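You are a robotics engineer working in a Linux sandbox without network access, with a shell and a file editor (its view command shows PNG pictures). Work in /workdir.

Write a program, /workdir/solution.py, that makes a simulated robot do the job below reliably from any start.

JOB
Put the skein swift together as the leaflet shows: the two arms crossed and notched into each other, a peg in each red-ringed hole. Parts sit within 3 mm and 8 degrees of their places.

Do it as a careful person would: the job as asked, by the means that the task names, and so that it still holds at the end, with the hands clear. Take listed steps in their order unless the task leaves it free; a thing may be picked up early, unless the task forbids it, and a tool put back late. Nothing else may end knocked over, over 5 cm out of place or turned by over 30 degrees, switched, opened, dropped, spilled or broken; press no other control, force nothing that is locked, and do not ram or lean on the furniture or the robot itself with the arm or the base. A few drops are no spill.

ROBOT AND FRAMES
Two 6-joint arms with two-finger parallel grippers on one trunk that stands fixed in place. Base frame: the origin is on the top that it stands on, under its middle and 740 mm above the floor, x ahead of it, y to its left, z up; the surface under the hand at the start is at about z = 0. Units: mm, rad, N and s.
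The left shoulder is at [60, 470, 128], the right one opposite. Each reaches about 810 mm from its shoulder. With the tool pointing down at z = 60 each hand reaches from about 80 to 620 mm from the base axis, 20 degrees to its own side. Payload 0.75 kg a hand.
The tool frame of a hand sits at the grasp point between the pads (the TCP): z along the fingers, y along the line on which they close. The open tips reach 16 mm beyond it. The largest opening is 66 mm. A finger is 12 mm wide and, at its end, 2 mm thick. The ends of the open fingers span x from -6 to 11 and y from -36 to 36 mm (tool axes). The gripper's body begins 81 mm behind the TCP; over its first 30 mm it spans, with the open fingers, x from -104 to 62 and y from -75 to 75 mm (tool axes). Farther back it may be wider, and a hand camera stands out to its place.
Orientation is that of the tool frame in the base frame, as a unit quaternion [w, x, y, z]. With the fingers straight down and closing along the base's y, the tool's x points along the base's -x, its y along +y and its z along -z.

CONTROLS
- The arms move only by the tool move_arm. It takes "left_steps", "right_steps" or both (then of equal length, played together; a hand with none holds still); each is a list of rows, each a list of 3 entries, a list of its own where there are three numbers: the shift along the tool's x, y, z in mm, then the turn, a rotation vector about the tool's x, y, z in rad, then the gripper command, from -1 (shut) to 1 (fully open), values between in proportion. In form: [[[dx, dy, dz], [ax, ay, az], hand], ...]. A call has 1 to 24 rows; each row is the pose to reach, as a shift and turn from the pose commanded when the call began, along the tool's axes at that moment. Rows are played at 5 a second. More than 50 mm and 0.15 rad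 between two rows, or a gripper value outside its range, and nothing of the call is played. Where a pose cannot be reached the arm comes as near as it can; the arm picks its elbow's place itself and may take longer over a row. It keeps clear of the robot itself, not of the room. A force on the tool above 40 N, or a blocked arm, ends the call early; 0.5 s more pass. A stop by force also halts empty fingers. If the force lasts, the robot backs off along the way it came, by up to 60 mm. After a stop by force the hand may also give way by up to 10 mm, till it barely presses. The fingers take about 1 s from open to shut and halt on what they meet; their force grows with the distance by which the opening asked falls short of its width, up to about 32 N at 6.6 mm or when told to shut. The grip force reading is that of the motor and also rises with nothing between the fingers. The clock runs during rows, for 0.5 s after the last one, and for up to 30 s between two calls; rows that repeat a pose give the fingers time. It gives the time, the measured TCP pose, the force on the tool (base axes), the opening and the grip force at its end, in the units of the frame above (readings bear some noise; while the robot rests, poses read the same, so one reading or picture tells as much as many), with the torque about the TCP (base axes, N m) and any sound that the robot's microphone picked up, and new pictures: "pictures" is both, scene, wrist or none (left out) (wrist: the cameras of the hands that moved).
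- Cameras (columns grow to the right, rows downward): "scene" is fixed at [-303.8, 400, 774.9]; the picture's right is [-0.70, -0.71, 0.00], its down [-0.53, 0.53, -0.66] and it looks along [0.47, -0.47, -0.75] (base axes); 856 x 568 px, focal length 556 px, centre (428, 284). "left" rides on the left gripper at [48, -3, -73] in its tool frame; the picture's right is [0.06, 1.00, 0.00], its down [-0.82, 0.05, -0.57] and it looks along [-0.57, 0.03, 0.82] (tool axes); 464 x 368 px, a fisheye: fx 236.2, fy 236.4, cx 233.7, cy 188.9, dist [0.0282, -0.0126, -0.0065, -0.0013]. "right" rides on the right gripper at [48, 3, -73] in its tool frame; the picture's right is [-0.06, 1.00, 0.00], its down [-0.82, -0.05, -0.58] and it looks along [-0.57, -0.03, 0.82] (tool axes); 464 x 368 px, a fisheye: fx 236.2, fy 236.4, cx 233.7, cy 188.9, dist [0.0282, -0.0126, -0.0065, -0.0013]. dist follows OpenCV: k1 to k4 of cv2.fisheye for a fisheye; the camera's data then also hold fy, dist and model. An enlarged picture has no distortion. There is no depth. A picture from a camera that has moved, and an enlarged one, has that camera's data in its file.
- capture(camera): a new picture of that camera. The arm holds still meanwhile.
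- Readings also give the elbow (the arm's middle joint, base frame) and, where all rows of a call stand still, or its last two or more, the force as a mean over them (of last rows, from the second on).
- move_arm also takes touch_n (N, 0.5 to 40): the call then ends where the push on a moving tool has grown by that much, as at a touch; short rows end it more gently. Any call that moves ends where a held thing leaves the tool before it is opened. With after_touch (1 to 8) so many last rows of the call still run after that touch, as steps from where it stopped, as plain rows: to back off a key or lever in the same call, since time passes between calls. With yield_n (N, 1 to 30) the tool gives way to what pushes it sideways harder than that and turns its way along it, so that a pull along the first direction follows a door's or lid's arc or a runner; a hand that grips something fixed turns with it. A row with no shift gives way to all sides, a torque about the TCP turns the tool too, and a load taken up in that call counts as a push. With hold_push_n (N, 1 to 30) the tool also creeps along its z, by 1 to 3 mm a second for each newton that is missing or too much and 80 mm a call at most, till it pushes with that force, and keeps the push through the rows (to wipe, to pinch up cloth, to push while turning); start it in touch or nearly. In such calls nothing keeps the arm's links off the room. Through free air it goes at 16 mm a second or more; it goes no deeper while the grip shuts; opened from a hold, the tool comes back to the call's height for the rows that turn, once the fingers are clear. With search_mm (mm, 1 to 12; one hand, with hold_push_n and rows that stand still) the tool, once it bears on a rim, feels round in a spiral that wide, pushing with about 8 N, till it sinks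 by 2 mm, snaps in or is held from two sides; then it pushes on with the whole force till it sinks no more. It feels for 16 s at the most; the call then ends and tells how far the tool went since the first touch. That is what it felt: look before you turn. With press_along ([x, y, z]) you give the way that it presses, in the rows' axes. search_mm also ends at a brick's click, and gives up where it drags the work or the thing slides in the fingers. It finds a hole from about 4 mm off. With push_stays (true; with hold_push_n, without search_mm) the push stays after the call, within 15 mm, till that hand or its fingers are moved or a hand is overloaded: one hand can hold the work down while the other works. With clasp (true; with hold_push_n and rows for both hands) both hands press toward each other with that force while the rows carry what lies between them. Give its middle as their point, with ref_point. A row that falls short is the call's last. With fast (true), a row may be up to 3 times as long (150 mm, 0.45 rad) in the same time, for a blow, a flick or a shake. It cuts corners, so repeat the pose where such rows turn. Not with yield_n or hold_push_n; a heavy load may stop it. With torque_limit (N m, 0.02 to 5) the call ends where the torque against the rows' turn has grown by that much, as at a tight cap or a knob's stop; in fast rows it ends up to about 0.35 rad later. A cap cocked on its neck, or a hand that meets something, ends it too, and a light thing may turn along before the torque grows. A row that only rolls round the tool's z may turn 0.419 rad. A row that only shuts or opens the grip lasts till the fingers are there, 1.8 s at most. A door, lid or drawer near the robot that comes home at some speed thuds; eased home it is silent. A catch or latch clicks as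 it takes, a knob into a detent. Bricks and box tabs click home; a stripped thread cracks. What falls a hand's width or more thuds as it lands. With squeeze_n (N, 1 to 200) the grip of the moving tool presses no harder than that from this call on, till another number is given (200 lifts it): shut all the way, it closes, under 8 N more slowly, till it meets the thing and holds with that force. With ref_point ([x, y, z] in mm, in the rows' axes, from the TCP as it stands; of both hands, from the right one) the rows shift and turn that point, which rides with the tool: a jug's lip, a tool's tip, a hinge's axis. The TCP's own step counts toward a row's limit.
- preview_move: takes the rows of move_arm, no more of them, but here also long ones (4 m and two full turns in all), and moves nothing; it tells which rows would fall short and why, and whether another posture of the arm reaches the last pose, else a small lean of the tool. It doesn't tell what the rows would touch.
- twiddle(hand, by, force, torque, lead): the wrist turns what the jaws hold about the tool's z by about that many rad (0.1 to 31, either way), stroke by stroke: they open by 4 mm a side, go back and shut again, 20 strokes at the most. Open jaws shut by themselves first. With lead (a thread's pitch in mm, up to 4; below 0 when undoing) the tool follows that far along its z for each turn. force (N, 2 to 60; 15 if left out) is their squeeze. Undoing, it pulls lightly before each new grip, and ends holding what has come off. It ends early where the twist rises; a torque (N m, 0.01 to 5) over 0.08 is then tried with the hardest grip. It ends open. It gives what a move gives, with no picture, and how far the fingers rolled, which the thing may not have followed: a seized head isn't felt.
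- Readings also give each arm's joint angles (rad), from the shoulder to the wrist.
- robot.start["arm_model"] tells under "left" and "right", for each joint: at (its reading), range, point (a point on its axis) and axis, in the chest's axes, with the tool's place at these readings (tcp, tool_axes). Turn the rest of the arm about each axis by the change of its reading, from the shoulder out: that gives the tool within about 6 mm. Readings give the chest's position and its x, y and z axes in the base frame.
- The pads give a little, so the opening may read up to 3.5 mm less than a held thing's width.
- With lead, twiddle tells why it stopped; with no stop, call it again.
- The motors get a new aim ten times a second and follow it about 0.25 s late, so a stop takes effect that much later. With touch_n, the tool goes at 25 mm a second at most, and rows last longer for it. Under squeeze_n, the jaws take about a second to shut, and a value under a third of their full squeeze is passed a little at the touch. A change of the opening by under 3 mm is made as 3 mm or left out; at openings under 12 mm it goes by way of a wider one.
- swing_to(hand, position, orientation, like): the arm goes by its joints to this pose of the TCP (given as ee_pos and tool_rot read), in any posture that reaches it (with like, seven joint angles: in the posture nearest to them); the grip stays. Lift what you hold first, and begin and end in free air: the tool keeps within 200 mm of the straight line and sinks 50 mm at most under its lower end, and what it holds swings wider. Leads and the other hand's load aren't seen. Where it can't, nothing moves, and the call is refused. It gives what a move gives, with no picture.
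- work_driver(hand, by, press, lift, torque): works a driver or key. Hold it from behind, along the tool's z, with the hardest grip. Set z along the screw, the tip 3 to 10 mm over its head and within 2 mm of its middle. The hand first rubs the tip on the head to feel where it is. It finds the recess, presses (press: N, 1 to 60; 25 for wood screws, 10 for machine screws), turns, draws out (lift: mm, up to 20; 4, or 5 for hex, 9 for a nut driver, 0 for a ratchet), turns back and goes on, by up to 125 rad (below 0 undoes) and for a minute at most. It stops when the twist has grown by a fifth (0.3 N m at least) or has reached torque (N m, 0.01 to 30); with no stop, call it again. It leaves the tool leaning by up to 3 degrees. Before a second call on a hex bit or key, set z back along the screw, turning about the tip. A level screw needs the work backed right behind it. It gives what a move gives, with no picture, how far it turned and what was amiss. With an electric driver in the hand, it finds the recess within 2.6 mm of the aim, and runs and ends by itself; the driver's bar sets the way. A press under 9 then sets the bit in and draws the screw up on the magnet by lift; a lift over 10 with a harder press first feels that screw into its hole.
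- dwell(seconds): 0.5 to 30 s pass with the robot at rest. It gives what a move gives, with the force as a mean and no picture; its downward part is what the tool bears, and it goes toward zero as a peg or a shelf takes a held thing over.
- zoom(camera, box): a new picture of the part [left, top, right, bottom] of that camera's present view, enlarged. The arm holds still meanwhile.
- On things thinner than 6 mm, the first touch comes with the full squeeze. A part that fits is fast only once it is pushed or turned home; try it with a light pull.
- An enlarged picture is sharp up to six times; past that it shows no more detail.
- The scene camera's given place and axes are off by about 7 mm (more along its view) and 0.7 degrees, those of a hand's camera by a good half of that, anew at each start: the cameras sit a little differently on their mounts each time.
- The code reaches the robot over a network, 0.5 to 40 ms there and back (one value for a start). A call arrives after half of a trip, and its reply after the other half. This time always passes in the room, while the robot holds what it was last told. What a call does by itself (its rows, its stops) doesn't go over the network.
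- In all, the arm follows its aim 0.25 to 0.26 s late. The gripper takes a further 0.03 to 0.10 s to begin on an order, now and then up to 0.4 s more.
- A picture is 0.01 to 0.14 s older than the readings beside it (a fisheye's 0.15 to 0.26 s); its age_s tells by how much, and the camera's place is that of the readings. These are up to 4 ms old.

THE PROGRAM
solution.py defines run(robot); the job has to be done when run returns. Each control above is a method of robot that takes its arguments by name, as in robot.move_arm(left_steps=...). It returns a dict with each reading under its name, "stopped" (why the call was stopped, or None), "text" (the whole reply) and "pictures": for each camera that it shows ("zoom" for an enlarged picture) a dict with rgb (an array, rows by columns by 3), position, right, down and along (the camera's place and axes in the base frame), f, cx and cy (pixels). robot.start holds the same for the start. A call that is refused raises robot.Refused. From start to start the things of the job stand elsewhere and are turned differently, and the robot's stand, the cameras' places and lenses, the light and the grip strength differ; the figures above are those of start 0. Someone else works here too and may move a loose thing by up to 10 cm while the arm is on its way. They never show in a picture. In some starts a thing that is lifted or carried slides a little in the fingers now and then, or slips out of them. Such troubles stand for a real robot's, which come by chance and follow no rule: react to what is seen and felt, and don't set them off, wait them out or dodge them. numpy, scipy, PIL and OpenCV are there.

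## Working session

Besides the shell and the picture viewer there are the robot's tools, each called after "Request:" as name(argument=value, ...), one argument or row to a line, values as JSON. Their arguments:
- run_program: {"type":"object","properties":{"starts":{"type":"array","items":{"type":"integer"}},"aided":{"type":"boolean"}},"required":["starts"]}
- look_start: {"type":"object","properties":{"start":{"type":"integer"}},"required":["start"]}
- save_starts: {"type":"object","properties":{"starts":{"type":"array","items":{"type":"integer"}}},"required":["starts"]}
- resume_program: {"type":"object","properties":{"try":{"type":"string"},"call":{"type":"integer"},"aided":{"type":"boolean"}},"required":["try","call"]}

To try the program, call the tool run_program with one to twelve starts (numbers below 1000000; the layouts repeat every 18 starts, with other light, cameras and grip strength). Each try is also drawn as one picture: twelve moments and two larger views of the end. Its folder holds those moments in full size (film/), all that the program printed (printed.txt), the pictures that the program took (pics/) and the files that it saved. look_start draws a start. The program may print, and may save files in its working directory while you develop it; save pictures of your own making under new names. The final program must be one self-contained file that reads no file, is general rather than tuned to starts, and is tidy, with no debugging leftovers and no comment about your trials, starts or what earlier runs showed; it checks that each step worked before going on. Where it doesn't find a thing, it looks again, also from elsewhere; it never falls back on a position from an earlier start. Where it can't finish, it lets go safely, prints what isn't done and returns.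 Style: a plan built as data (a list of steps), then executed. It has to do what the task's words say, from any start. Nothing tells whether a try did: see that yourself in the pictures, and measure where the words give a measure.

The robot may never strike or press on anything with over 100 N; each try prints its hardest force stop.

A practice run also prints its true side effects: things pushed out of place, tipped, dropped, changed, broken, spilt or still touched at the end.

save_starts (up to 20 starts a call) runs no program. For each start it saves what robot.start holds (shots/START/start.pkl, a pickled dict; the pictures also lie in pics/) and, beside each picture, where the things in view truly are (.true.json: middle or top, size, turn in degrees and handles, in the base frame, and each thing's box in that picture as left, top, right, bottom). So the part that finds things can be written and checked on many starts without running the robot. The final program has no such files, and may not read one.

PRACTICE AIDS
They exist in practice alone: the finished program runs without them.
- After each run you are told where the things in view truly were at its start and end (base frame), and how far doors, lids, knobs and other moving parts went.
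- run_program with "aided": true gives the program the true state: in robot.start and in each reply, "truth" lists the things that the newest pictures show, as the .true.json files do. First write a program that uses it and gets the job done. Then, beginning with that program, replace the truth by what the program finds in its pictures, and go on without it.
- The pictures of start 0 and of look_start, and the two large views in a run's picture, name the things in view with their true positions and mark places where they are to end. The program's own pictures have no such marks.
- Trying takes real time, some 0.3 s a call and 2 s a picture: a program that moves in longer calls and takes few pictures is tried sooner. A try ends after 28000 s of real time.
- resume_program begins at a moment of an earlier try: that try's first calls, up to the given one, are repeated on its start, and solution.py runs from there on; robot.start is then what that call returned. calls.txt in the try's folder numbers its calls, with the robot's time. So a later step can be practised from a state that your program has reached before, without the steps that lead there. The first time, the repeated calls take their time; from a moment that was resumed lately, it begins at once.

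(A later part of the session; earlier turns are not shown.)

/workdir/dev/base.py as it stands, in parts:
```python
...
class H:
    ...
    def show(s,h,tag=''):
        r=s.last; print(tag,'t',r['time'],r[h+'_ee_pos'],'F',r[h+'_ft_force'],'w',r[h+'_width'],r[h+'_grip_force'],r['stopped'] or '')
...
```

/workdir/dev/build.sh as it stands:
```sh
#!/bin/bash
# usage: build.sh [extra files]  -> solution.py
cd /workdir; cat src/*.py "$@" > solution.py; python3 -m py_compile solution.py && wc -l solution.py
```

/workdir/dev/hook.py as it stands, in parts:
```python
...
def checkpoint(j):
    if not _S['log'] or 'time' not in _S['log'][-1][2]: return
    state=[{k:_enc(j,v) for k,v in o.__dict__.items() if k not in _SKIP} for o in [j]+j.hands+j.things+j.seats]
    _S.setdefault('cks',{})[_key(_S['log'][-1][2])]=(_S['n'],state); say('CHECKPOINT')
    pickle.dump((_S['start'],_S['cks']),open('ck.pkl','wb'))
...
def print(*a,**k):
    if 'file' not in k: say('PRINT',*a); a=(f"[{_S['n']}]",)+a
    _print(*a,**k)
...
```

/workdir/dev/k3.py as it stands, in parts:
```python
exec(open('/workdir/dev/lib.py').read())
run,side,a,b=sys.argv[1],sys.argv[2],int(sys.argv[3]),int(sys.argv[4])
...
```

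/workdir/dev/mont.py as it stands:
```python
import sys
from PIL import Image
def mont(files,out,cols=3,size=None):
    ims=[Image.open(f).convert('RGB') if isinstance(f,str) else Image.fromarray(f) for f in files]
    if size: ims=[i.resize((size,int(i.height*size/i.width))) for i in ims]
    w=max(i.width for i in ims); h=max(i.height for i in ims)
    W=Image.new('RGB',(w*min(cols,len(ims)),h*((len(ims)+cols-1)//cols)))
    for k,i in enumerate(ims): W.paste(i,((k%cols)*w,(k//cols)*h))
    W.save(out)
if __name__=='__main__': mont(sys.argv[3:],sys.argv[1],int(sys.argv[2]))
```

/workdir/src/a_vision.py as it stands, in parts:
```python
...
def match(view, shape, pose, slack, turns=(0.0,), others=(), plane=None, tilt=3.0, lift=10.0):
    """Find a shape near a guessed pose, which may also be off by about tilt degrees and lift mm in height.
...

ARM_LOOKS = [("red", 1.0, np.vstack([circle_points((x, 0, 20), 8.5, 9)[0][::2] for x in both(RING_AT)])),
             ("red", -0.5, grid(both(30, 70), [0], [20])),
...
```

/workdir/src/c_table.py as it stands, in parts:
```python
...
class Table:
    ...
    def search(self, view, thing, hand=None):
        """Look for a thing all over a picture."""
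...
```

View /workdir/runs/013_start0/film.png

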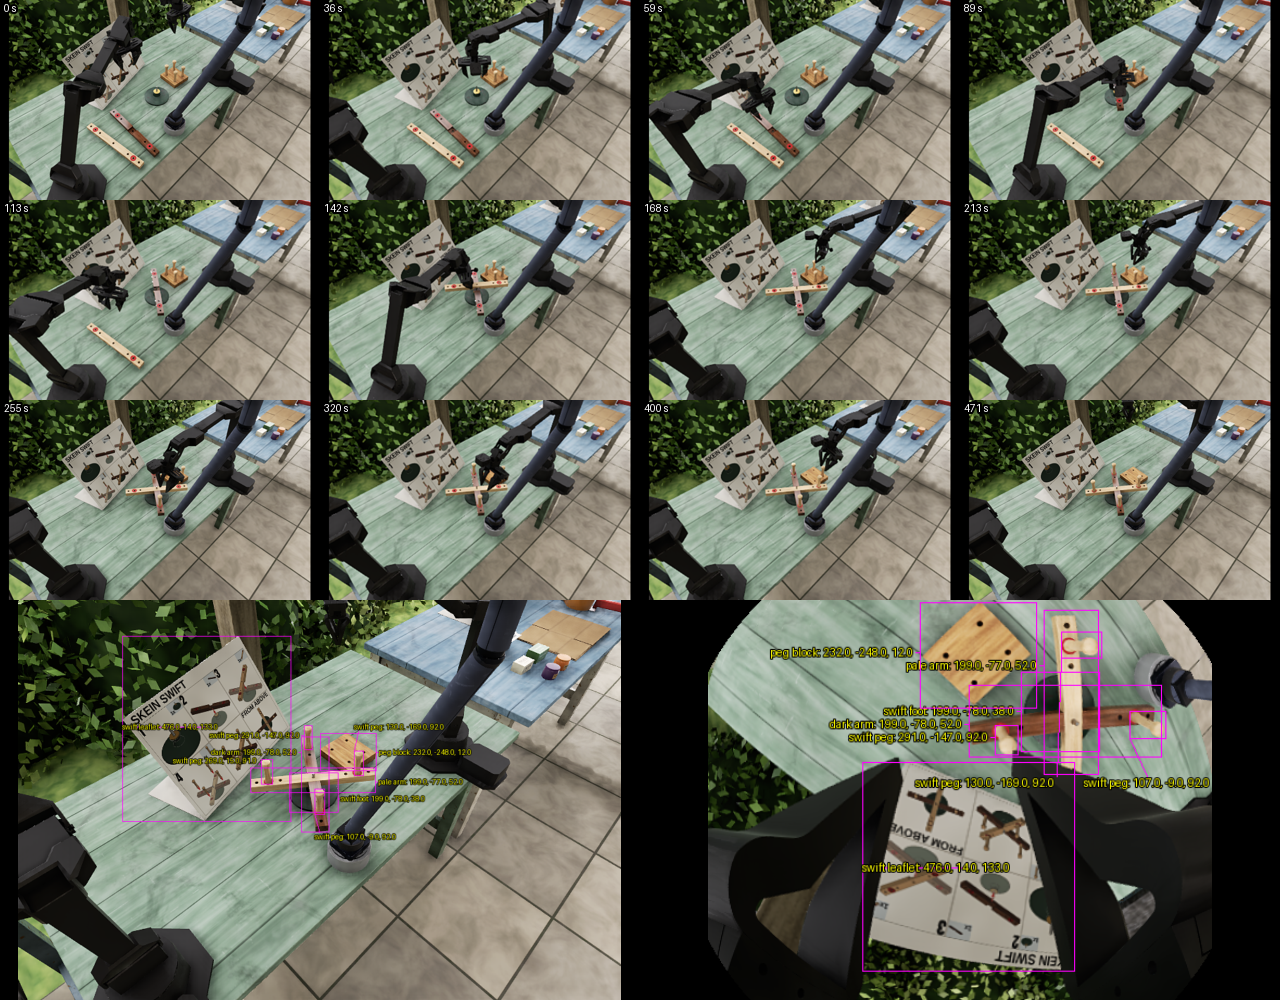

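```bash
cd /workdir && for s in 1 3; do echo == $s; grep -E "MISS|lower|enter|stir|PRINT|STOP|SOUND|FAIL|pick" runs/013_start$s/debug.txt | sed 's/ [0-9.]*s$//; s/watch MISS//; s/tcp.*//' | cut -c1-70 | grep -E "enter|stir|lower F|PRINT|STOP|SOUND|FAIL|pick" | tr '\n' ';' | cut -c1-2500; echo; done; python3 dev/mont.py v/a.png 3 runs/013_start0/o_164.jpg runs/013_start0/o_291.jpg runs/013_start0/o_173.jpg runs/013_start0/o_145.jpg runs/013_start0/o_160.jpg runs/013_start0/o_179.jpg
```

```text
== 1
[5]   search pale arm FAIL s0.83 n184 e9.31  ;[12]   spot dark arm FAIL s0.47 n178 e8.34  ;[12]   spot pale arm FAIL s0.52 n160 e12.21  ;[12]   search pale arm FAIL s0.79 n102 e10.75  ;[12]   spot leaflet FAIL s0.46 n68 e13.05  ;[31] pick left dark arm hold [34.4 -0.4 18.4] yaw179.8 ax[-12.3   0.6];[46] enter True;[71] pick left pale arm hold [36.  -0.3 18.1] yaw179.8 ax[-24.9   0.9];[87] enter True;[107] pick right peg 1 hold [ 3.2 -0.1 76.2] yaw179.8 ax[20.7  1.1];[128] stir 0.5 ;[129] enter True;[148] pick right peg 3 hold [ 3.5  0.1 77.8] yaw-179.7 ax[30.  -0.9];[169] stir 0.5 ;[170] enter True;[190] pick right peg 4 hold [ 2.8 -0.2 76.4] yaw179.7 ax[21.   0.8];[207] enter True;[222] pick right peg 2 hold [ 2.6 -0.1 77.5] yaw179.9 ax[21.6 -0.5];[237] enter True;[243]   spot pale arm FAIL s0.92 n179 e1.09  ;[244]   search pale arm FAIL   ;[245]   search pale arm FAIL s0.80 n238 e2.22  ;[249]   search pale arm FAIL   ;[252]   search pale arm FAIL   ;[255]   search pale arm FAIL   ;[258]   search pale arm FAIL   ;[261]   search pale arm FAIL   ;[264]   search pale arm FAIL   ;[267]   search pale arm FAIL   ;[270]   search pale arm FAIL   ;[270] PRINT put a peg in ringed hole 4: the pale arm is nowhere to be ;[280] pick left peg 2 hold [ 2.7 -0.3 76.2] yaw180.0 ax[21.2  1. ];[295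] enter True;[301]   spot pale arm FAIL s0.95 n159 e0.58  ;[302]   search pale arm FAIL   ;[303] PRINT put a peg in ringed hole 4: the pale arm was not where it ;[303] PRINT Not done: put a peg in ringed hole 4; take the hands away ;[303] PRINT robot time 450.6 cpu 44;

== 3
[5]   search dark arm FAIL   ;[5]   search pale arm FAIL   ;[8]   spot leaflet FAIL s0.54 n127 e3.60  ;[39] pick left dark arm hold [30.7 -0.2 22. ] yaw179.9 ax[11.7  0.2];[55] enter True;[80] pick left pale arm hold [34.9 -0.1 21.9] yaw-179.5 ax[ 0.  -0.1];[100] enter True;[120] pick right peg 2 hold [ 4.  -0.1 76.8] yaw-180.0 ax[20.4 -0.8];[137] stir 0.5 ;[139] stir 1.2 ;[141] stir 2.0 ;[142] enter True;[148]   spot dark arm FAIL s0.89 n115 e0.82  ;[149]   search dark arm FAIL   ;[150]   search dark arm FAIL   ;[155] PRINT put a peg in ringed hole 1: the dark arm was not where it ;[158]   spot peg 2 FAIL s0.25 n88 e1.86  ;[159]   search peg 2 FAIL s0.37 n54 e14.16  ;[160]   search peg 2 FAIL s0.28 n39 e16.69  ;[163]   search peg 2 FAIL s0.47 n32 e11.12  ;[166]   search peg 2 FAIL s0.50 n18 e11.84  ;[169]   search peg 2 FAIL s0.00 n0 einf  ;[172]   search peg 2 FAIL s0.57 n21 e10.19  ;[175]   search peg 2 FAIL s0.38 n45 e13.38  ;[178]   search peg 2 FAIL s0.67 n18 e10.95  ;[181]   search peg 2 FAIL s0.41 n27 e12.96  ;[184]   search peg 2 FAIL s0.78 n18 e12.21  ;[184] PRINT put a peg in ringed hole 1: the peg 2 is nowhere to be see;[184] PRINT Not done: put a peg in ringed hole 1; put a peg in ringed ;[184] PRINT robot time 303.1 cpu 32;
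```

View /workdir/v/a.png

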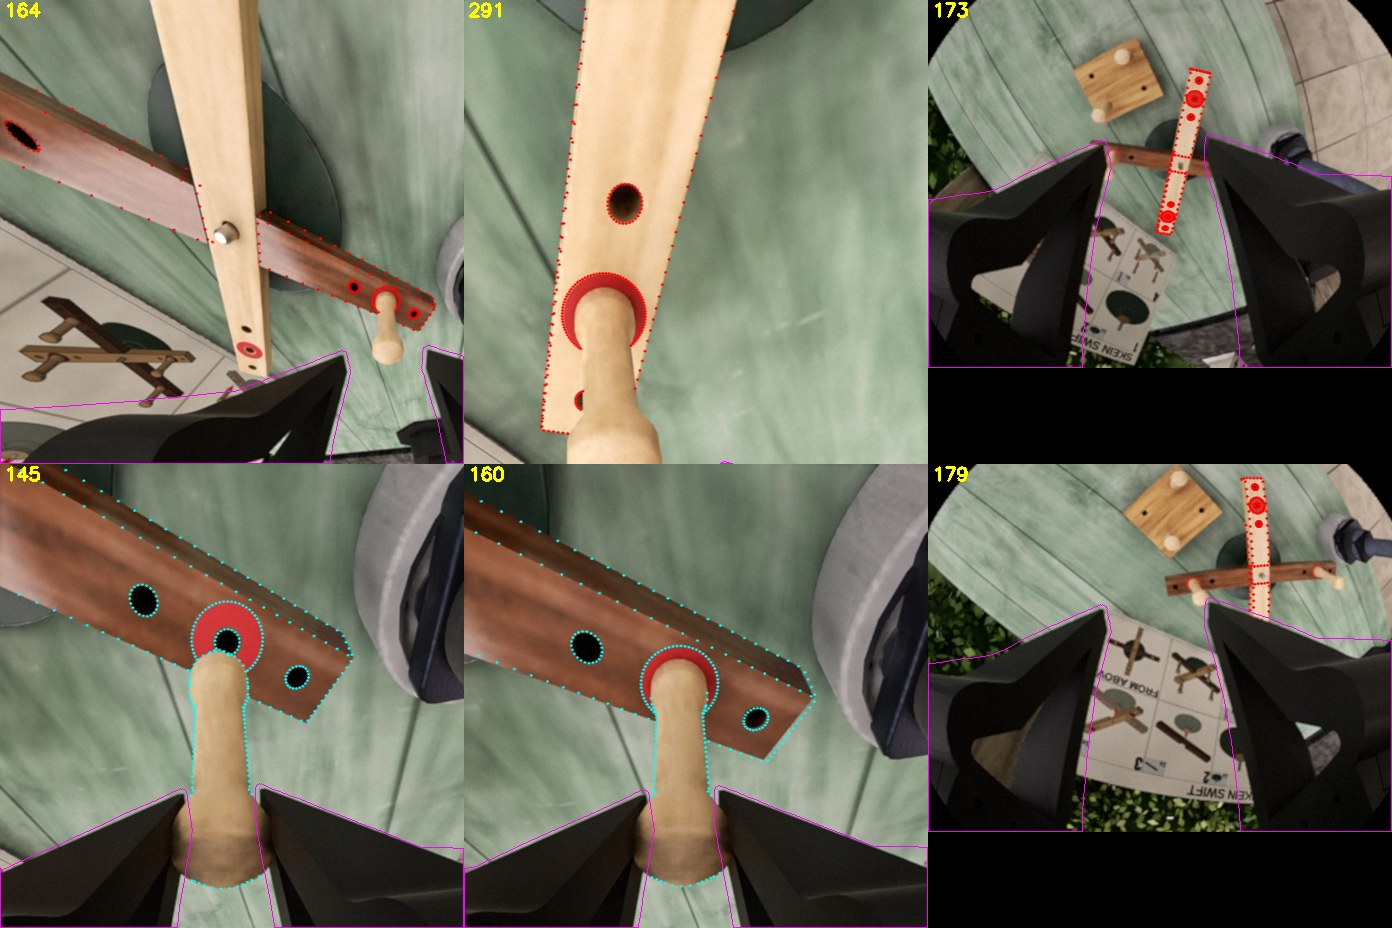

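```bash
cd /workdir && sed -i 's/circle_points((x, 0, 20), 8.5, 9)/circle_points((x, 0, 20), 7.6, 9)/' src/a_vision.py && dev/build.sh dev/hook.py
```

```text
1505 solution.py
```

Request:
run_program(
  starts=[2,4,5,6,7,8,10,11,12,14,15,16],
)

```text
start 2: the program ran to its end; ended at 149 s after 77 calls; force stops 0; side effects: none; picture: runs/014_start2/film.png
truly, at the start (base frame, mm): swift foot middle [77.0, 156.0, 38.0], turned 90.0 degrees; dark arm middle [122.0, -100.0, 10.0], turned -171.0 degrees; pale arm middle [53.0, -248.0, 10.0], turned 166.0 degrees; swift peg middle [234.0, 326.0, 54.0], turned 112.0 degrees; swift peg middle [169.0, 300.0, 54.0], turned 112.0 degrees; swift peg middle [212.0, 382.0, 54.0], turned 112.0 degrees; swift peg middle [147.0, 356.0, 54.0], turned 112.0 degrees; peg block middle [190.0, 341.0, 12.0], turned 112.0 degrees
truly, at the end (base frame, mm): swift foot middle [77.0, 156.0, 38.0], turned 90.0 degrees; dark arm middle [77.0, 156.0, 52.0], turned 39.0 degrees; pale arm middle [14.0, -190.0, 10.0], turned 166.0 degrees; swift peg middle [234.0, 326.0, 54.0], turned 112.0 degrees; swift peg middle [169.0, 300.0, 54.0], turned 111.0 degrees; swift peg middle [212.0, 382.0, 54.0], turned 112.0 degrees; swift peg middle [147.0, 356.0, 54.0], turned 112.0 degrees; peg block middle [190.0, 341.0, 12.0], turned 112.0 degrees; swift leaflet middle [-188.0, 141.0, 133.0], turned 99.0 degrees
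[74] notch the pale arm into it: the pale arm was lost from sight
[77] notch the pale arm into it: the pale arm was not where it had been
[77] Not done: notch the pale arm into it; put a peg in ringed hole 1; put a peg in ringed hole 2; put a peg in ringed hole 3; put a peg in ringed hole 4; take the hands away and check the swift
[77] robot time 148.7 cpu 23

start 4: the program ran to its end; ended at 373 s after 248 calls; force stops 0; side effects: none; picture: runs/014_start4/film.png
truly, at the start (base frame, mm): swift foot middle [182.0, -70.0, 38.0], turned -53.0 degrees; dark arm middle [129.0, 178.0, 10.0], turned 12.0 degrees; pale arm middle [147.0, 309.0, 10.0], turned 13.0 degrees; swift peg middle [155.0, -254.0, 54.0], turned -72.0 degrees; swift peg middle [221.0, -232.0, 54.0], turned -72.0 degrees; swift peg middle [174.0, -311.0, 54.0], turned -72.0 degrees; swift peg middle [240.0, -289.0, 54.0], turned -72.0 degrees; swift leaflet middle [527.0, -58.0, 133.0], turned -89.0 degrees; peg block middle [197.0, -272.0, 12.0], turned -72.0 degrees
truly, at the end (base frame, mm): swift foot middle [182.0, -70.0, 38.0], turned -53.0 degrees; dark arm middle [182.0, -70.0, 52.0], turned 129.0 degrees; pale arm middle [183.0, -70.0, 52.0], turned 39.0 degrees; swift peg middle [93.0, -142.0, 92.0], turned -65.0 degrees; swift peg middle [110.0, 19.0, 92.0], turned -38.0 degrees; swift peg middle [272.0, 2.0, 91.0], turned -126.0 degrees; swift peg middle [255.0, -159.0, 92.0], turned -51.0 degrees; peg block middle [199.0, -271.0, 12.0], turned -71.0 degrees
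[248] The swift is put together.
[248] robot time 372.9 cpu 39

start 5: the program ran to its end; ended at 453 s after 313 calls; force stops 0; side effects: sw peg3 is still touched; picture: runs/014_start5/film.png
truly, at the start (base frame, mm): swift foot middle [166.0, -55.0, 38.0], turned -107.0 degrees; dark arm middle [257.0, 132.0, 10.0], turned -4.0 degrees; pale arm middle [202.0, 267.0, 10.0], turned -11.0 degrees; swift peg middle [49.0, -201.0, 54.0], turned -119.0 degrees; swift peg middle [110.0, -234.0, 54.0], turned -119.0 degrees; swift peg middle [20.0, -253.0, 54.0], turned -119.0 degrees; swift peg middle [82.0, -287.0, 54.0], turned -119.0 degrees; swift leaflet middle [412.0, -163.0, 133.0], turned -103.0 degrees; peg block middle [65.0, -244.0, 12.0], turned -119.0 degrees
truly, at the end (base frame, mm): swift foot middle [166.0, -55.0, 38.0], turned -107.0 degrees; dark arm middle [167.0, -55.0, 52.0], turned 41.0 degrees; pale arm middle [167.0, -55.0, 52.0], turned 131.0 degrees; swift peg middle [79.0, -130.0, 92.0], turned -109.0 degrees; swift peg middle [254.0, 20.0, 92.0], turned -108.0 degrees; swift peg middle [94.0, 32.0, 105.0], turned 70.0 degrees; peg block middle [65.0, -244.0, 12.0], turned -119.0 degrees; swift leaflet middle [412.0, -163.0, 133.0], turned -103.0 degrees
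[115] put a peg in ringed hole 1: the peg block was not where it had been
[184] put a peg in ringed hole 2: the peg 2 and the dark arm cannot both be seen
[285] put a peg in ringed hole 4: the peg 4 and the pale arm cannot both be seen
[313] put a peg in ringed hole 4: the peg 4 and the pale arm cannot both be seen
[313] Not done: put a peg in ringed hole 4; take the hands away and check the swift
[313] robot time 452.8 cpu 44

start 6: the program ran to its end; ended at 156 s after 84 calls; force stops 0; side effects: sw high is still touched; picture: runs/014_start6/film.png
truly, at the start (base frame, mm): swift foot middle [161.0, 65.0, 38.0], turned 53.0 degrees; dark arm middle [85.0, -197.0, 10.0], turned -180.0 degrees; pale arm middle [83.0, -306.0, 10.0], turned -170.0 degrees; swift peg middle [200.0, 282.0, 54.0], turned 114.0 degrees; swift peg middle [136.0, 254.0, 54.0], turned 114.0 degrees; swift peg middle [175.0, 337.0, 54.0], turned 114.0 degrees; swift peg middle [111.0, 309.0, 54.0], turned 114.0 degrees; peg block middle [156.0, 295.0, 12.0], turned 114.0 degrees
truly, at the end (base frame, mm): swift foot middle [161.0, 65.0, 38.0], turned 53.0 degrees; dark arm middle [161.0, 66.0, 52.0], turned -30.0 degrees; pale arm middle [83.0, -305.0, 10.0], turned -171.0 degrees; swift peg middle [200.0, 282.0, 54.0], turned 114.0 degrees; swift peg middle [136.0, 254.0, 54.0], turned 114.0 degrees; swift peg middle [175.0, 337.0, 54.0], turned 114.0 degrees; swift peg middle [111.0, 309.0, 54.0], turned 114.0 degrees; peg block middle [156.0, 295.0, 12.0], turned 114.0 degrees
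[82] notch the pale arm into it: row 1 steps farther than a row can; nothing moved
[82] notch the pale arm into it: row 1 steps farther than a row can; nothing moved
[82] Not done: notch the pale arm into it; put a peg in ringed hole 1; put a peg in ringed hole 2; put a peg in ringed hole 3; put a peg in ringed hole 4; take the hands away and check the swift
[82] robot time 156.2 cpu 21

start 7: the program ran to its end; ended at 271 s after 175 calls; force stops 0; side effects: none; picture: runs/014_start7/film.png
truly, at the start (base frame, mm): swift foot middle [166.0, 1.0, 38.0], turned -76.0 degrees; dark arm middle [250.0, 260.0, 10.0], turned -6.0 degrees; pale arm middle [256.0, 345.0, 10.0], turned -3.0 degrees; swift peg middle [175.0, -174.0, 54.0], turned -68.0 degrees; swift peg middle [240.0, -147.0, 54.0], turned -68.0 degrees; swift peg middle [198.0, -229.0, 54.0], turned -68.0 degrees; swift peg middle [262.0, -202.0, 54.0], turned -68.0 degrees; swift leaflet middle [461.0, -48.0, 133.0], turned -80.0 degrees; peg block middle [219.0, -188.0, 12.0], turned -68.0 degrees
truly, at the end (base frame, mm): swift foot middle [166.0, 1.0, 38.0], turned -76.0 degrees; dark arm middle [166.0, 2.0, 52.0], turned -143.0 degrees; pale arm middle [166.0, 1.0, 52.0], turned -53.0 degrees; swift peg middle [175.0, -174.0, 54.0], turned -68.0 degrees; swift peg middle [240.0, -147.0, 54.0], turned -68.0 degrees; swift peg middle [198.0, -229.0, 54.0], turned -68.0 degrees; swift peg middle [258.0, 70.0, 92.0], turned -54.0 degrees; peg block middle [219.0, -188.0, 12.0], turned -68.0 degrees; swift leaflet middle [461.0, -48.0, 133.0], turned -80.0 degrees
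[144] put a peg in ringed hole 1: the peg 4 and the dark arm cannot both be seen
[175] put a peg in ringed hole 1: the dark arm was not where it had been
[175] Not done: put a peg in ringed hole 1; put a peg in ringed hole 2; put a peg in ringed hole 3; put a peg in ringed hole 4; take the hands away and check the swift
[175] robot time 271.0 cpu 31

start 8: the program ran to its end; ended at 118 s after 67 calls; force stops 0; side effects: none; picture: runs/014_start8/film.png
truly, at the start (base frame, mm): swift foot middle [136.0, -85.0, 38.0], turned -100.0 degrees; dark arm middle [148.0, 203.0, 10.0], turned -1.0 degrees; pale arm middle [150.0, 275.0, 10.0], turned 7.0 degrees; swift peg middle [65.0, -239.0, 54.0], turned -96.0 degrees; swift peg middle [134.0, -246.0, 54.0], turned -96.0 degrees; swift peg middle [59.0, -299.0, 54.0], turned -96.0 degrees; swift peg middle [128.0, -306.0, 54.0], turned -96.0 degrees; peg block middle [97.0, -272.0, 12.0], turned -96.0 degrees; swift leaflet middle [403.0, -84.0, 133.0], turned -70.0 degrees
truly, at the end (base frame, mm): swift foot middle [136.0, -85.0, 38.0], turned -100.0 degrees; dark arm middle [137.0, -85.0, 52.0], turned 106.0 degrees; pale arm middle [150.0, 275.0, 10.0], turned 7.0 degrees; swift peg middle [65.0, -239.0, 54.0], turned -96.0 degrees; swift peg middle [134.0, -246.0, 54.0], turned -96.0 degrees; swift peg middle [59.0, -299.0, 54.0], turned -96.0 degrees; swift peg middle [128.0, -306.0, 54.0], turned -96.0 degrees; peg block middle [97.0, -272.0, 12.0], turned -96.0 degrees; swift leaflet middle [403.0, -84.0, 133.0], turned -70.0 degrees
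[67] notch the pale arm into it: no hand can bring a part to the dark arm
[67] notch the pale arm into it: no hand can bring a part to the dark arm
[67] Not done: notch the pale arm into it; put a peg in ringed hole 1; put a peg in ringed hole 2; put a peg in ringed hole 3; put a peg in ringed hole 4; take the hands away and check the swift
[67] robot time 117.8 cpu 19

start 10: the program ran to its end; ended at 436 s after 264 calls; force stops 0; side effects: none; picture: runs/014_start10/film.png
truly, at the start (base frame, mm): swift foot middle [155.0, -14.0, 38.0], turned -104.0 degrees; dark arm middle [135.0, 230.0, 10.0], turned 15.0 degrees; pale arm middle [198.0, 328.0, 10.0], turned 4.0 degrees; swift peg middle [-3.0, -140.0, 54.0], turned -101.0 degrees; swift peg middle [65.0, -153.0, 54.0], turned -101.0 degrees; swift peg middle [-15.0, -199.0, 54.0], turned -101.0 degrees; swift peg middle [54.0, -212.0, 54.0], turned -101.0 degrees; swift leaflet middle [424.0, 3.0, 133.0], turned -94.0 degrees; peg block middle [25.0, -176.0, 12.0], turned -101.0 degrees
truly, at the end (base frame, mm): swift foot middle [155.0, -14.0, 38.0], turned -104.0 degrees; dark arm middle [155.0, -14.0, 52.0], turned -148.0 degrees; pale arm middle [154.0, -14.0, 52.0], turned -58.0 degrees; swift peg middle [-3.0, -141.0, 54.0], turned -100.0 degrees; swift peg middle [252.0, 46.0, 92.0], turned -118.0 degrees; swift peg middle [-13.0, -200.0, 54.0], turned -100.0 degrees; swift peg middle [57.0, -74.0, 92.0], turned -75.0 degrees; swift leaflet middle [424.0, 3.0, 133.0], turned -94.0 degrees
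[203] put a peg in ringed hole 2: the dark arm is nowhere to be seen
[264] put a peg in ringed hole 2: the dark arm is nowhere to be seen
[264] Not done: put a peg in ringed hole 2; put a peg in ringed hole 3; put a peg in ringed hole 4; take the hands away and check the swift
[264] robot time 435.6 cpu 44

start 11: the program ran to its end; ended at 153 s after 82 calls; force stops 0; side effects: none; picture: runs/014_start11/film.png
truly, at the start (base frame, mm): swift foot middle [188.0, -63.0, 38.0], turned -56.0 degrees; dark arm middle [107.0, 163.0, 10.0], turned 1.0 degrees; pale arm middle [115.0, 306.0, 10.0], turned -10.0 degrees; swift peg middle [165.0, -230.0, 54.0], turned -77.0 degrees; swift peg middle [233.0, -214.0, 54.0], turned -77.0 degrees; swift peg middle [179.0, -289.0, 54.0], turned -77.0 degrees; swift peg middle [247.0, -273.0, 54.0], turned -77.0 degrees; swift leaflet middle [477.0, -64.0, 133.0], turned -95.0 degrees; peg block middle [206.0, -251.0, 12.0], turned -77.0 degrees
truly, at the end (base frame, mm): swift foot middle [188.0, -63.0, 38.0], turned -56.0 degrees; dark arm middle [189.0, -64.0, 52.0], turned 136.0 degrees; pale arm middle [117.0, 310.0, 10.0], turned -7.0 degrees; swift peg middle [165.0, -230.0, 54.0], turned -77.0 degrees; swift peg middle [233.0, -214.0, 54.0], turned -77.0 degrees; swift peg middle [179.0, -289.0, 54.0], turned -77.0 degrees; swift peg middle [247.0, -273.0, 54.0], turned -77.0 degrees; peg block middle [206.0, -251.0, 12.0], turned -77.0 degrees; swift leaflet middle [477.0, -64.0, 133.0], turned -95.0 degrees
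[79] notch the pale arm into it: the left arm was stopped: stopped in row 9 (left hand): the held thing left the tool; the commanded pose is now the measured one
[82] notch the pale arm into it: the pale arm has left the fingers
[82] Not done: notch the pale arm into it; put a peg in ringed hole 1; put a peg in ringed hole 2; put a peg in ringed hole 3; put a peg in ringed hole 4; take the hands away and check the swift
[82] robot time 153.2 cpu 19

start 12: the program ran to its end; ended at 60 s after 26 calls; force stops 0; side effects: none; picture: runs/014_start12/film.png
truly, at the start (base frame, mm): swift foot middle [171.0, -47.0, 38.0], turned -64.0 degrees; dark arm middle [155.0, 156.0, 10.0], turned 19.0 degrees; pale arm middle [161.0, 309.0, 10.0], turned -3.0 degrees; swift peg middle [148.0, -216.0, 54.0], turned -97.0 degrees; swift peg middle [217.0, -225.0, 54.0], turned -97.0 degrees; swift peg middle [140.0, -276.0, 54.0], turned -97.0 degrees; swift peg middle [209.0, -285.0, 54.0], turned -97.0 degrees; swift leaflet middle [447.0, -155.0, 133.0], turned -85.0 degrees; peg block middle [178.0, -251.0, 12.0], turned -97.0 degrees
truly, at the end (base frame, mm): swift foot middle [171.0, -47.0, 38.0], turned -64.0 degrees; dark arm middle [155.0, 156.0, 10.0], turned 19.0 degrees; pale arm middle [161.0, 309.0, 10.0], turned -3.0 degrees; swift peg middle [148.0, -216.0, 54.0], turned -97.0 degrees; swift peg middle [217.0, -225.0, 54.0], turned -97.0 degrees; swift peg middle [140.0, -276.0, 54.0], turned -97.0 degrees; swift peg middle [209.0, -285.0, 54.0], turned -97.0 degrees; swift leaflet middle [447.0, -155.0, 133.0], turned -85.0 degrees; peg block middle [178.0, -251.0, 12.0], turned -97.0 degrees
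[26] put the dark arm on the foot's pin: the dark arm was not where it had been
[26] put the dark arm on the foot's pin: no hand can bring a part to the foot
[26] Not done: put the dark arm on the foot's pin; notch the pale arm into it; put a peg in ringed hole 1; put a peg in ringed hole 2; put a peg in ringed hole 3; put a peg in ringed hole 4; take the hands away and check the swift
[26] robot time 59.9 cpu 16

start 14: the program ran to its end; ended at 468 s after 305 calls; force stops 0; side effects: none; picture: runs/014_start14/film.png
truly, at the start (base frame, mm): swift foot middle [184.0, 53.0, 38.0], turned -93.0 degrees; dark arm middle [246.0, 255.0, 10.0], turned -4.0 degrees; pale arm middle [126.0, 329.0, 10.0], turned 4.0 degrees; swift peg middle [147.0, -246.0, 54.0], turned -73.0 degrees; swift peg middle [214.0, -226.0, 54.0], turned -73.0 degrees; swift peg middle [164.0, -304.0, 54.0], turned -73.0 degrees; swift peg middle [231.0, -284.0, 54.0], turned -73.0 degrees; swift leaflet middle [434.0, -76.0, 133.0], turned -87.0 degrees; peg block middle [189.0, -265.0, 12.0], turned -73.0 degrees
truly, at the end (base frame, mm): swift foot middle [184.0, 53.0, 38.0], turned -93.0 degrees; dark arm middle [184.0, 53.0, 52.0], turned -50.0 degrees; pale arm middle [184.0, 53.0, 52.0], turned 39.0 degrees; swift peg middle [110.0, 142.0, 92.0], turned 72.0 degrees; swift peg middle [95.0, -21.0, 91.0], turned -51.0 degrees; swift peg middle [272.0, 125.0, 92.0], turned 175.0 degrees; swift peg middle [258.0, -35.0, 92.0], turned -53.0 degrees; peg block middle [190.0, -264.0, 12.0], turned -73.0 degrees
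[271] put a peg in ringed hole 4: the pale arm is nowhere to be seen
[305] The swift is put together.
[305] robot time 468.2 cpu 44

start 15: the program ran to its end; ended at 399 s after 276 calls; force stops 0; side effects: none; picture: runs/014_start15/film.png
truly, at the start (base frame, mm): swift foot middle [165.0, -53.0, 38.0], turned -126.0 degrees; dark arm middle [200.0, 180.0, 10.0], turned 1.0 degrees; pale arm middle [261.0, 265.0, 10.0], turned -13.0 degrees; swift peg middle [219.0, -328.0, 54.0], turned -90.0 degrees; swift peg middle [289.0, -328.0, 54.0], turned -90.0 degrees; swift peg middle [219.0, -388.0, 54.0], turned -90.0 degrees; swift peg middle [289.0, -388.0, 54.0], turned -90.0 degrees; peg block middle [254.0, -358.0, 12.0], turned -90.0 degrees; swift leaflet middle [512.0, -157.0, 133.0], turned -94.0 degrees
truly, at the end (base frame, mm): swift foot middle [165.0, -53.0, 38.0], turned -126.0 degrees; dark arm middle [165.0, -53.0, 52.0], turned 24.0 degrees; pale arm middle [165.0, -53.0, 52.0], turned -66.0 degrees; swift peg middle [117.0, 52.0, 91.0], turned -100.0 degrees; swift peg middle [270.0, -6.0, 92.0], turned -64.0 degrees; swift peg middle [213.0, -157.0, 92.0], turned -169.0 degrees; swift peg middle [60.0, -100.0, 92.0], turned -33.0 degrees; peg block middle [256.0, -358.0, 12.0], turned -90.0 degrees
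[100] put a peg in ringed hole 1: the peg 1 was lost from sight
[240] put a peg in ringed hole 4: the pale arm was not where it had been
[276] The swift is put together.
[276] robot time 398.9 cpu 43

start 16: the program ran to its end; ended at 74 s after 32 calls; force stops 0; side effects: none; picture: runs/014_start16/film.png
truly, at the start (base frame, mm): swift foot middle [186.0, -46.0, 38.0], turned 61.0 degrees; dark arm middle [87.0, -194.0, 10.0], turned 179.0 degrees; pale arm middle [74.0, -308.0, 10.0], turned -165.0 degrees; swift peg middle [203.0, 209.0, 54.0], turned 73.0 degrees; swift peg middle [136.0, 230.0, 54.0], turned 73.0 degrees; swift peg middle [221.0, 267.0, 54.0], turned 73.0 degrees; swift peg middle [154.0, 287.0, 54.0], turned 73.0 degrees; peg block middle [178.0, 248.0, 12.0], turned 73.0 degrees
truly, at the end (base frame, mm): swift foot middle [186.0, -46.0, 38.0], turned 61.0 degrees; dark arm middle [168.0, -217.0, 10.0], turned 179.0 degrees; pale arm middle [74.0, -308.0, 10.0], turned -165.0 degrees; swift peg middle [203.0, 209.0, 54.0], turned 73.0 degrees; swift peg middle [136.0, 230.0, 54.0], turned 73.0 degrees; swift peg middle [221.0, 267.0, 54.0], turned 73.0 degrees; swift peg middle [154.0, 287.0, 54.0], turned 73.0 degrees; swift leaflet middle [-219.0, -96.0, 133.0], turned 92.0 degrees; peg block middle [178.0, 248.0, 12.0], turned 73.0 degrees
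[29] put the dark arm on the foot's pin: the dark arm was lost from sight
[32] put the dark arm on the foot's pin: the dark arm was not where it had been
[32] Not done: put the dark arm on the foot's pin; notch the pale arm into it; put a peg in ringed hole 1; put a peg in ringed hole 2; put a peg in ringed hole 3; put a peg in ringed hole 4; take the hands away and check the swift
[32] robot time 73.9 cpu 17
```

```bash
cd /workdir && cat > dev/show.py <<'E'
# usage: show.py run a b  -> debug lines for calls a..b
import sys,re
run,a,b=sys.argv[1],int(sys.argv[2]),int(sys.argv[3]); pat=sys.argv[4] if len(sys.argv)>4 else ''
for l in open(f'/workdir/runs/{run}/debug.txt'):
    m=re.match(r'\[(\d+)\]',l)
    if m and a<=int(m[1])<=b and re.search(pat,l) and 'CHECKPOINT' not in l: print(re.sub(r' +',' ',re.sub(r' [0-9.]+s$','',re.sub(r' dq \[.*?\]','',l.rstrip())))[:170])
E
cat > dev/pics.py <<'E'
# usage: pics.py cols run:n run:n ...
import sys,glob; sys.path.insert(0,'/workdir/dev'); from mont import mont
fs=[]
for a in sys.argv[2:]:
    r,n=a.split(':'); r=r.replace('_','_start') if 'start' not in r else r
    for k in n.split(','): fs.append(f'/workdir/runs/{r}/o_{int(k):03d}.jpg')
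mont(fs,'/workdir/v/a.png',int(sys.argv[1]),440)
E
python3 dev/show.py 014_start12 0 26 'spot|search|learn|PRINT|head'; python3 dev/show.py 014_start5 112 115; python3 dev/show.py 014_start5 180 184;  python3 dev/show.py 014_start5 281 285; python3 dev/show.py 014_start7 140 175 'FAIL|PRINT|MISS'; python3 dev/show.py 014_start6 78 84
```

```text
[5] search foot ok s0.29 n146 e9.22 [158. -50.7 -1.5] yaw0.0 ax[ 0.4 -0.5] 
[5] search dark arm ok s0.86 n284 e8.00 [144.1 151.2 -5.6] yaw18.8 ax[0.2 0.2] 
[5] search pale arm ok s0.90 n268 e7.80 [152.3 301.9 -9.3] yaw176.4 ax[0.4 3.3] 
[5] search peg block ok s0.96 n93 e8.73 [ 165.7 -256.3 -4. ] yaw82.4 ax[0.3 0.2] 
[5] search leaflet ok s0.46 n147 e6.59 [ 431. -156.8 2.5] yaw-84.9 ax[2.5 0.1] 
[8] learn left [-0.2 0.2 0.2 -0.2 -0.9 1.5]
[8] spot foot ok s0.82 n121 e4.86 [169. -52. 1.1] yaw-1.7 ax[ 0.3 -1. ] d[11. -1.3 2.6]
[8] learn left [-0.2 0.2 0.2 -0.8 -0.7 1.7]
[8] spot dark arm ok s0.96 n277 e1.28 [153.8 155.4 -0.6] yaw19.0 ax[-0.4 0. ] d[9.7 4.2 5. ]
[8] learn left [-0.3 0.2 0.3 -0.7 -1.2 1.8]
[8] spot pale arm ok s0.97 n199 e2.48 [167.2 306.5 0.7] yaw176.8 ax[ 0.2 -2.6] d[14.9 4.6 10. ]
[8] learn left [-0.4 0.1 0.3 -1. -1.4 1.9]
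[8] spot peg block ok s0.96 n54 e12.17 [ 183.9 -259.3 -1.6] yaw82.2 ax[-0.1 1.1] d[18.3 -3. 2.4]
[8] spot leaflet ok s0.86 n122 e2.08 [ 452.6 -150.3 5.7] yaw-84.3 ax[ 1.1 -0.3] d[21.5 6.4 3.2]
[12] learn right [ 0.2 -0.2 -0.1 2.2 -3. -1.3]
[12] spot foot ok s0.97 n145 e2.56 [174.6 -46.3 0.5] yaw0.7 ax[0.2 0.7] d[ 5.6 5.8 -0.5]
[12] learn right [ 0.3 -1.1 -0.7 2.5 -2.8 -1.3]
[12] spot dark arm ok s0.78 n169 e9.55 [172.2 121.9 -2.2] yaw19.3 ax[ 1.9 -0.2] d[ 18.4 -33.5 -1.6]
[12] learn right [ 0.5 -0.3 -0.1 3.2 -5.9 -1.3]
[12] spot pale arm ok s0.67 n154 e10.27 [177.2 268.1 -2.9] yaw176.8 ax[ 0.3 -0.3] d[ 10. -38.4 -3.6]
[12] learn right [ 0.8 -0. 0. 3.4 -6.5 -1.3]
[12] spot peg block ok s1.00 n58 e2.54 [ 188.5 -278.9 0. ] yaw81.6 ax[-0.3 0.2] d[ 4.6 -19.6 1.6]
[12] spot leaflet ok s0.99 n81 e2.38 [ 461.4 -196.5 -0.2] yaw-86.1 ax[1.1 3.8] d[ 8.8 -46.2 -5.9]
[14] learn right [ 0.6 0. -0.1 3.4 -6.1 -1.6]
[14] spot foot ok s0.82 n227 e0.43 [170.7 -23.4 4.6] yaw0.8 ax[ 0. -2.9] d[-3.9 22.8 4.1]
[16] learn right [ 1. -0.1 -0. 2.5 -3.8 -1.3]
[16] spot foot ok s0.78 n236 e0.45 [168.5 -38.2 -1.2] yaw1.0 ax[-0.3 -0.8] d[ -2.2 -14.8 -5.8]
[20] learn left [-1.3 0.2 0.2 -0.8 -1. 0.7]
[20] spot foot ok s0.88 n198 e0.55 [157.1 -56.7 0.4] yaw1.0 ax[-0.4 0.8] d[-11.3 -18.5 1.5]
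[23] learn left [-1.4 0.1 0.2 -0.9 -0.8 0.5]
[23] spot foot ok s0.83 n244 e0.31 [156. -55.6 -0.4] yaw1.1 ax[-0.2 0.7] d[-1.1 1.1 -0.8]
[23] choose_heading 120
[25] spot dark arm FAIL s0.57 n269 e0.72 
[26] learn left [-1.3 0.1 0.1 -1. -0.9 0.5]
[26] search dark arm ok s0.93 n215 e0.86 [147.4 148.6 -2.8] yaw17.4 ax[-0.3 0.5] d[-24.8 26.8 -0.6]
[26] PRINT put the dark arm on the foot's pin: the dark arm was not where it had been
[26] choose_heading -0
[26] PRINT put the dark arm on the foot's pin: no hand can bring a part to the foot
[26] PRINT Not done: put the dark arm on the foot's pin; notch the pale arm into it; put a peg in ringed hole 1; put a peg in ringed hole 2; put a peg in ringed hole 3; p
[26] PRINT robot time 59.9 cpu 16
[112] search peg block FAIL 
[112] route left 1 -> [ 0. -0.1 1.3 0. 2. 0. ]
[113] move left tcp [337.4 473.5 354.2] err [ 1. 3.7 -2.4] F [-2.8, -0.6, -1.8] w 47.7
[113] route right 1 -> [ 1.1 -0.1 1.3 0. 2. 0. ]
[114] move right tcp [ 174.9 -221. 357.6] err [-2.1 -1.5 1. ] F [1.1, 2.4, 2.0] w 41.9
[115] learn right [-0. 0.3 -0.2 -2.9 0.1 -2.8]
[115] search peg block ok s0.97 n65 e2.64 [ 69.6 -244.2 -0.7] yaw-119.1 ax[ 1.3 -1. ] d[ -8.5 -11.1 1.9]
[115] PRINT put a peg in ringed hole 1: the peg block was not where it had been
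[115] route right 1 -> [ 1.6 -0.6 2.4 -0. 1. 0. ]
[180] move right tcp [274. 0.4 143.4] err [-0.3 -0.2 -0.1] F [-1.6, -1.9, -0.9] w 18.3
[181] move right tcp [275. -0.4 132.2] err [ 0.9 -0.9 -2.2] F [-2.0, -5.0, 1.0] w 18.3
[182] track peg 2 ok s0.96 n80 e0.47 [272.7 -6. 55.6] yaw72.9 ax[0.7 1.9] d[-0.3 -0.6 0.1]
[182] track dark arm ok s0.65 n178 e1.00 [170.9 -56.4 40.7] yaw27.4 ax[ 0.4 -3. ] d[-0.2 0.2 -0.2]
[182] watch MISS [-0.4 -1.5 5.9] yaw 45.5 tilt [0.7 1.9]
[182] enter True
[183] move right tcp [275.6 0.3 121.6] err [ 1.1 1.3 -2.8] F [4.7, 9.9, 1.4] w 18.3
[184] track peg 2 ok s0.93 n60 e1.31 [274.1 -3.9 45. ] yaw72.6 ax[0.3 0.3] d[-0.4 -0.7 0.2]
[184] track dark arm FAIL s0.51 n181 e1.25 
[184] PRINT put a peg in ringed hole 2: the peg 2 and the dark arm cannot both be seen
[184] route right 3 -> [ 1.2 0.2 1.6 0. 1. -0.1]
[281] track peg 4 ok s0.64 n85 e0.70 [98.8 33.3 54. ] yaw112.7 ax[ 0.6 -0.1] d[ 0.1 0.1 -0.2]
[281] track pale arm ok s0.60 n172 e1.21 [169.9 -56.6 35.7] yaw129.1 ax[-0.1 1.3] d[-0.2 0.2 -0.1]
[281] watch MISS [ 1.5 0.2 13.4] yaw -16.4 tilt [ 0.6 -0.1]
[282] stir 3.0 tcp [ 96. 37.8 131.7] F [-0.8, -6.7, 1.1]
[283] track peg 4 ok s0.58 n83 e0.64 [97.7 30.9 54. ] yaw112.8 ax[0.1 2. ] d[ 0.6 -1.9 -0.2]
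[283] track pale arm ok s0.67 n165 e1.18 [170.3 -56.8 36.4] yaw129.5 ax[-0.2 1.3] d[ 0.4 -0.2 0.7]
[283] watch MISS [ 0.6 -1.4 12.9] yaw -16.7 tilt [0.1 2. ]
[284] stir 4.0 tcp [ 93. 38.7 131.6] F [-1.3, -4.2, 1.8]
[285] track peg 4 FAIL s0.48 n82 e0.78 
[285] PRINT put a peg in ringed hole 4: the peg 4 and the pale arm cannot both be seen
[285] route right 1 -> [ 1.3 0.3 1.4 0.4 1.4 -1.5]
[142] watch MISS [0.1 0.2 8.2] yaw 30.1 tilt [-0.1 0.7]
[144] track dark arm FAIL s0.19 n188 e1.58 
[144] PRINT put a peg in ringed hole 1: the peg 4 and the dark arm cannot both be seen
[151] watch MISS [ 1.4 0.5 28.7] yaw 30.3 tilt [-0.4 0.1]
[153] watch MISS [-0.3 -0.8 20.2] yaw 30.4 tilt [-0.1 0.3]
[158] watch MISS [ 0.3 0.5 16.9] yaw 30.3 tilt [-0.2 0.3]
[160] watch MISS [-0.4 -0.3 7.3] yaw 30.1 tilt [0.2 0.9]
[162] watch MISS [-0. -0.4 0.9] yaw 30.7 tilt [-0.1 -0.2]
[166] spot dark arm FAIL s0.94 n113 e1.55 
[167] search dark arm FAIL 
[168] search dark arm FAIL s0.80 n90 e13.03 
[172] search dark arm FAIL s0.82 n157 e7.59 
[175] PRINT put a peg in ringed hole 1: the dark arm was not where it had been
[175] PRINT Not done: put a peg in ringed hole 1; put a peg in ringed hole 2; put a peg in ringed hole 3; put a peg in ringed hole 4; take the hands away and check the sw
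[175] PRINT robot time 271.0 cpu 31
[78] move right tcp [ 51.2 -311.4 35.8] err [ 4. 2.1 13.7] F [1.2, 5.6, 0.4] w 47.8
[79] move right tcp [ 51.4 -312. 36.3] err [ 4.2 1.5 14.2] F [0.6, 3.3, -1.0] w 47.8
[80] move right tcp [ 51.4 -312.1 36.5] err [ 4.2 1.4 14.4] F [0.0, 2.2, -0.1] w 47.8
[81] track pale arm ok s0.98 n333 e0.36 [ 78.1 -308.1 -0.1] yaw-169.4 ax[0.5 0.6] d[-0. -0.3 -0.2]
[82] grip right (0.0,) width 29.7
[82] PRINT notch the pale arm into it: row 1 steps farther than a row can; nothing moved
[82] route right 1 -> [ 1.3 0.6 1. -0.1 1.3 0.3]
[82] PRINT notch the pale arm into it: row 1 steps farther than a row can; nothing moved
[82] PRINT Not done: notch the pale arm into it; put a peg in ringed hole 1; put a peg in ringed hole 2; put a peg in ringed hole 3; put a peg in ringed hole 4; take the 
[82] PRINT robot time 156.2 cpu 21
```

```bash
cd /workdir && python3 dev/show.py 014_start6 68 77; python3 dev/show.py 014_start5 106 111;  python3 dev/show.py 014_start5 165 179 'spot|track|MISS'; python3 dev/show.py 014_start7 140 144; python3 dev/pics.py 4 014_5:110,184,281,285 014_7:142,144,166 014_6:81
```

```text
[68] move right tcp [ 53.3 -311.6 46.3] err [ 1. 1.4 -0.3] F [-0.1, 2.5, 1.6] w 47.8
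[69] track pale arm ok s0.98 n324 e0.39 [ 77.9 -308.1 0.2] yaw-169.4 ax[0.5 0.5] d[-0.3 0.4 -0.3]
[70] move right tcp [ 51.8 -310.2 37.5] err [ 4.7 3.5 15.3] F [1.0, 1.4, 4.4] w 47.8
[71] move right tcp [ 51.9 -311. 37.2] err [ 4.8 2.7 15. ] F [0.9, 0.7, 5.3] w 47.8
[72] move right tcp [ 51.2 -310.3 36.2] err [ 4.2 3.4 14. ] F [0.7, 0.8, 4.9] w 47.8
[73] track pale arm ok s0.97 n337 e0.35 [ 77.8 -307.6 -0.6] yaw-169.3 ax[0.5 0.6] d[-0.2 0.5 -0.9]
[74] move right tcp [ 51. -310.5 35.7] err [ 4.1 2.8 14.3] F [0.1, -1.2, 2.2] w 47.8
[75] move right tcp [ 51.3 -310.9 35.6] err [ 4.4 2.4 14.3] F [0.1, 0.3, 4.2] w 47.8
[76] move right tcp [ 51.3 -310.8 35.3] err [ 4.4 2.4 14. ] F [-0.6, -0.1, 3.9] w 47.8
[77] track pale arm ok s0.97 n337 e0.35 [ 78.1 -307.9 0.1] yaw-169.4 ax[0.4 0.6] d[ 0.3 -0.3 0.7]
[106] move right tcp [ 42.6 -217.9 147.7] err [ 2.5 -3. -3.5] F [-2.9, 6.2, 2.5] w 41.9
[107] spot peg block FAIL s0.34 n71 e2.40 
[108] search peg block FAIL s0.40 n63 e2.74 
[109] search peg block FAIL s0.62 n78 e10.98 
[109] route right 1 -> [ 0. -0.1 1.3 0. 2. 0. ]
[110] move right tcp [ 337.1 -468.6 355.8] err [ 0.3 1.5 -0.8] F [-7.1, 0.4, -8.3] w 41.9
[110] route left 1 -> [-1.1 -0.1 1.3 0. 2. 0. ]
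[111] move left tcp [173.5 220.5 355.6] err [-3.1 1.4 -0.9] F [-2.1, 5.5, -8.4] w 47.7
[166] spot_load peg 2 ok s0.96 n108 e0.31 [238.5 -7.6 89.4] yaw73.5 ax[ 0.1 -0.2] d[ 0.1 0. -0.2]
[167] spot dark arm ok s0.76 n143 e3.71 [172.1 -55.5 38.5] yaw27.8 ax[ 1. -4.] d[ 1. 2.7 -5.5]
[169] track peg 2 ok s0.95 n84 e0.46 [274.6 -2.6 76.8] yaw73.2 ax[-0. -0.4] d[ 0. -0.1 0.1]
[169] track dark arm ok s0.70 n189 e1.11 [170.9 -56.3 40.1] yaw27.7 ax[ 0.8 -3.8] d[-1.2 -0.8 1.6]
[169] watch MISS [ 1.6 1.5 27.6] yaw 45.5 tilt [-0. -0.4]
[171] track peg 2 ok s0.98 n84 e0.45 [276. -3.7 70.6] yaw72.8 ax[-0.2 -0.1] d[-0. -0. -0.]
[171] track dark arm ok s0.71 n184 e1.06 [170.9 -55.9 40.6] yaw27.8 ax[ 0.7 -3.5] d[-0. 0.4 0.4]
[171] watch MISS [ 3.2 -0.2 21. ] yaw 44.9 tilt [-0.2 -0.1]
[176] track peg 2 ok s0.95 n85 e0.44 [271.9 -2.5 70.1] yaw73.1 ax[-0.2 0. ] d[ 0. -0.1 -0. ]
[176] track dark arm ok s0.66 n183 e1.05 [171.1 -56.5 40.8] yaw27.8 ax[ 0.6 -3.3] d[ 0.2 -0.6 0.3]
[176] watch MISS [-1.1 1.6 20.2] yaw 45.3 tilt [-0.2 0. ]
[140] move right tcp [267.9 75. 145.8] err [1.2 0.9 0.2] F [4.4, 11.3, 1.4] w 18.3
[141] move right tcp [266.2 75.1 136.4] err [-1.8 -0. -0.3] F [-0.9, -6.4, 0.9] w 18.3
[142] track peg 4 ok s0.96 n83 e0.38 [264.7 70.9 59.8] yaw66.5 ax[-0.1 0.7] d[ 0. -0. -0.1]
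[142] track dark arm ok s0.92 n195 e0.78 [172. 2.7 43.8] yaw-143.7 ax[-0.2 -0.3] d[-0.3 1. 0.5]
[142] watch MISS [0.1 0.2 8.2] yaw 30.1 tilt [-0.1 0.7]
[142] enter True
[143] move right tcp [268. 71.9 123. ] err [ 1.9 -2.3 -3.8] F [5.3, 12.6, 1.8] w 18.3
[144] track peg 4 ok s0.97 n63 e0.94 [266.3 67.7 46.2] yaw65.9 ax[-0. 0.5] d[ 0.1 0.1 -0. ]
[144] track dark arm FAIL s0.19 n188 e1.58 
[144] PRINT put a peg in ringed hole 1: the peg 4 and the dark arm cannot both be seen
[144] route right 3 -> [ 1.2 0.4 1.3 0. 0.9 -0. ]Traceback (most recent call last):
  File "/workdir/dev/pics.py", line 7, in <module>
    mont(fs,'/workdir/v/a.png',int(sys.argv[1]),440)
    ~~~~^^^^^^^^^^^^^^^^^^^^^^^^^^^^^^^^^^^^^^^^^^^^
  File "/workdir/dev/mont.py", line 4, in mont
    ims=[Image.open(f).convert('RGB') if isinstance(f,str) else Image.fromarray(f) for f in files]
         ~~~~~~~~~~^^^
    fp = builtins.open(filename, "rb")
FileNotFoundError: [Errno 2] No such file or directory: '/workdir/runs/014_start5/o_110.jpg'
```

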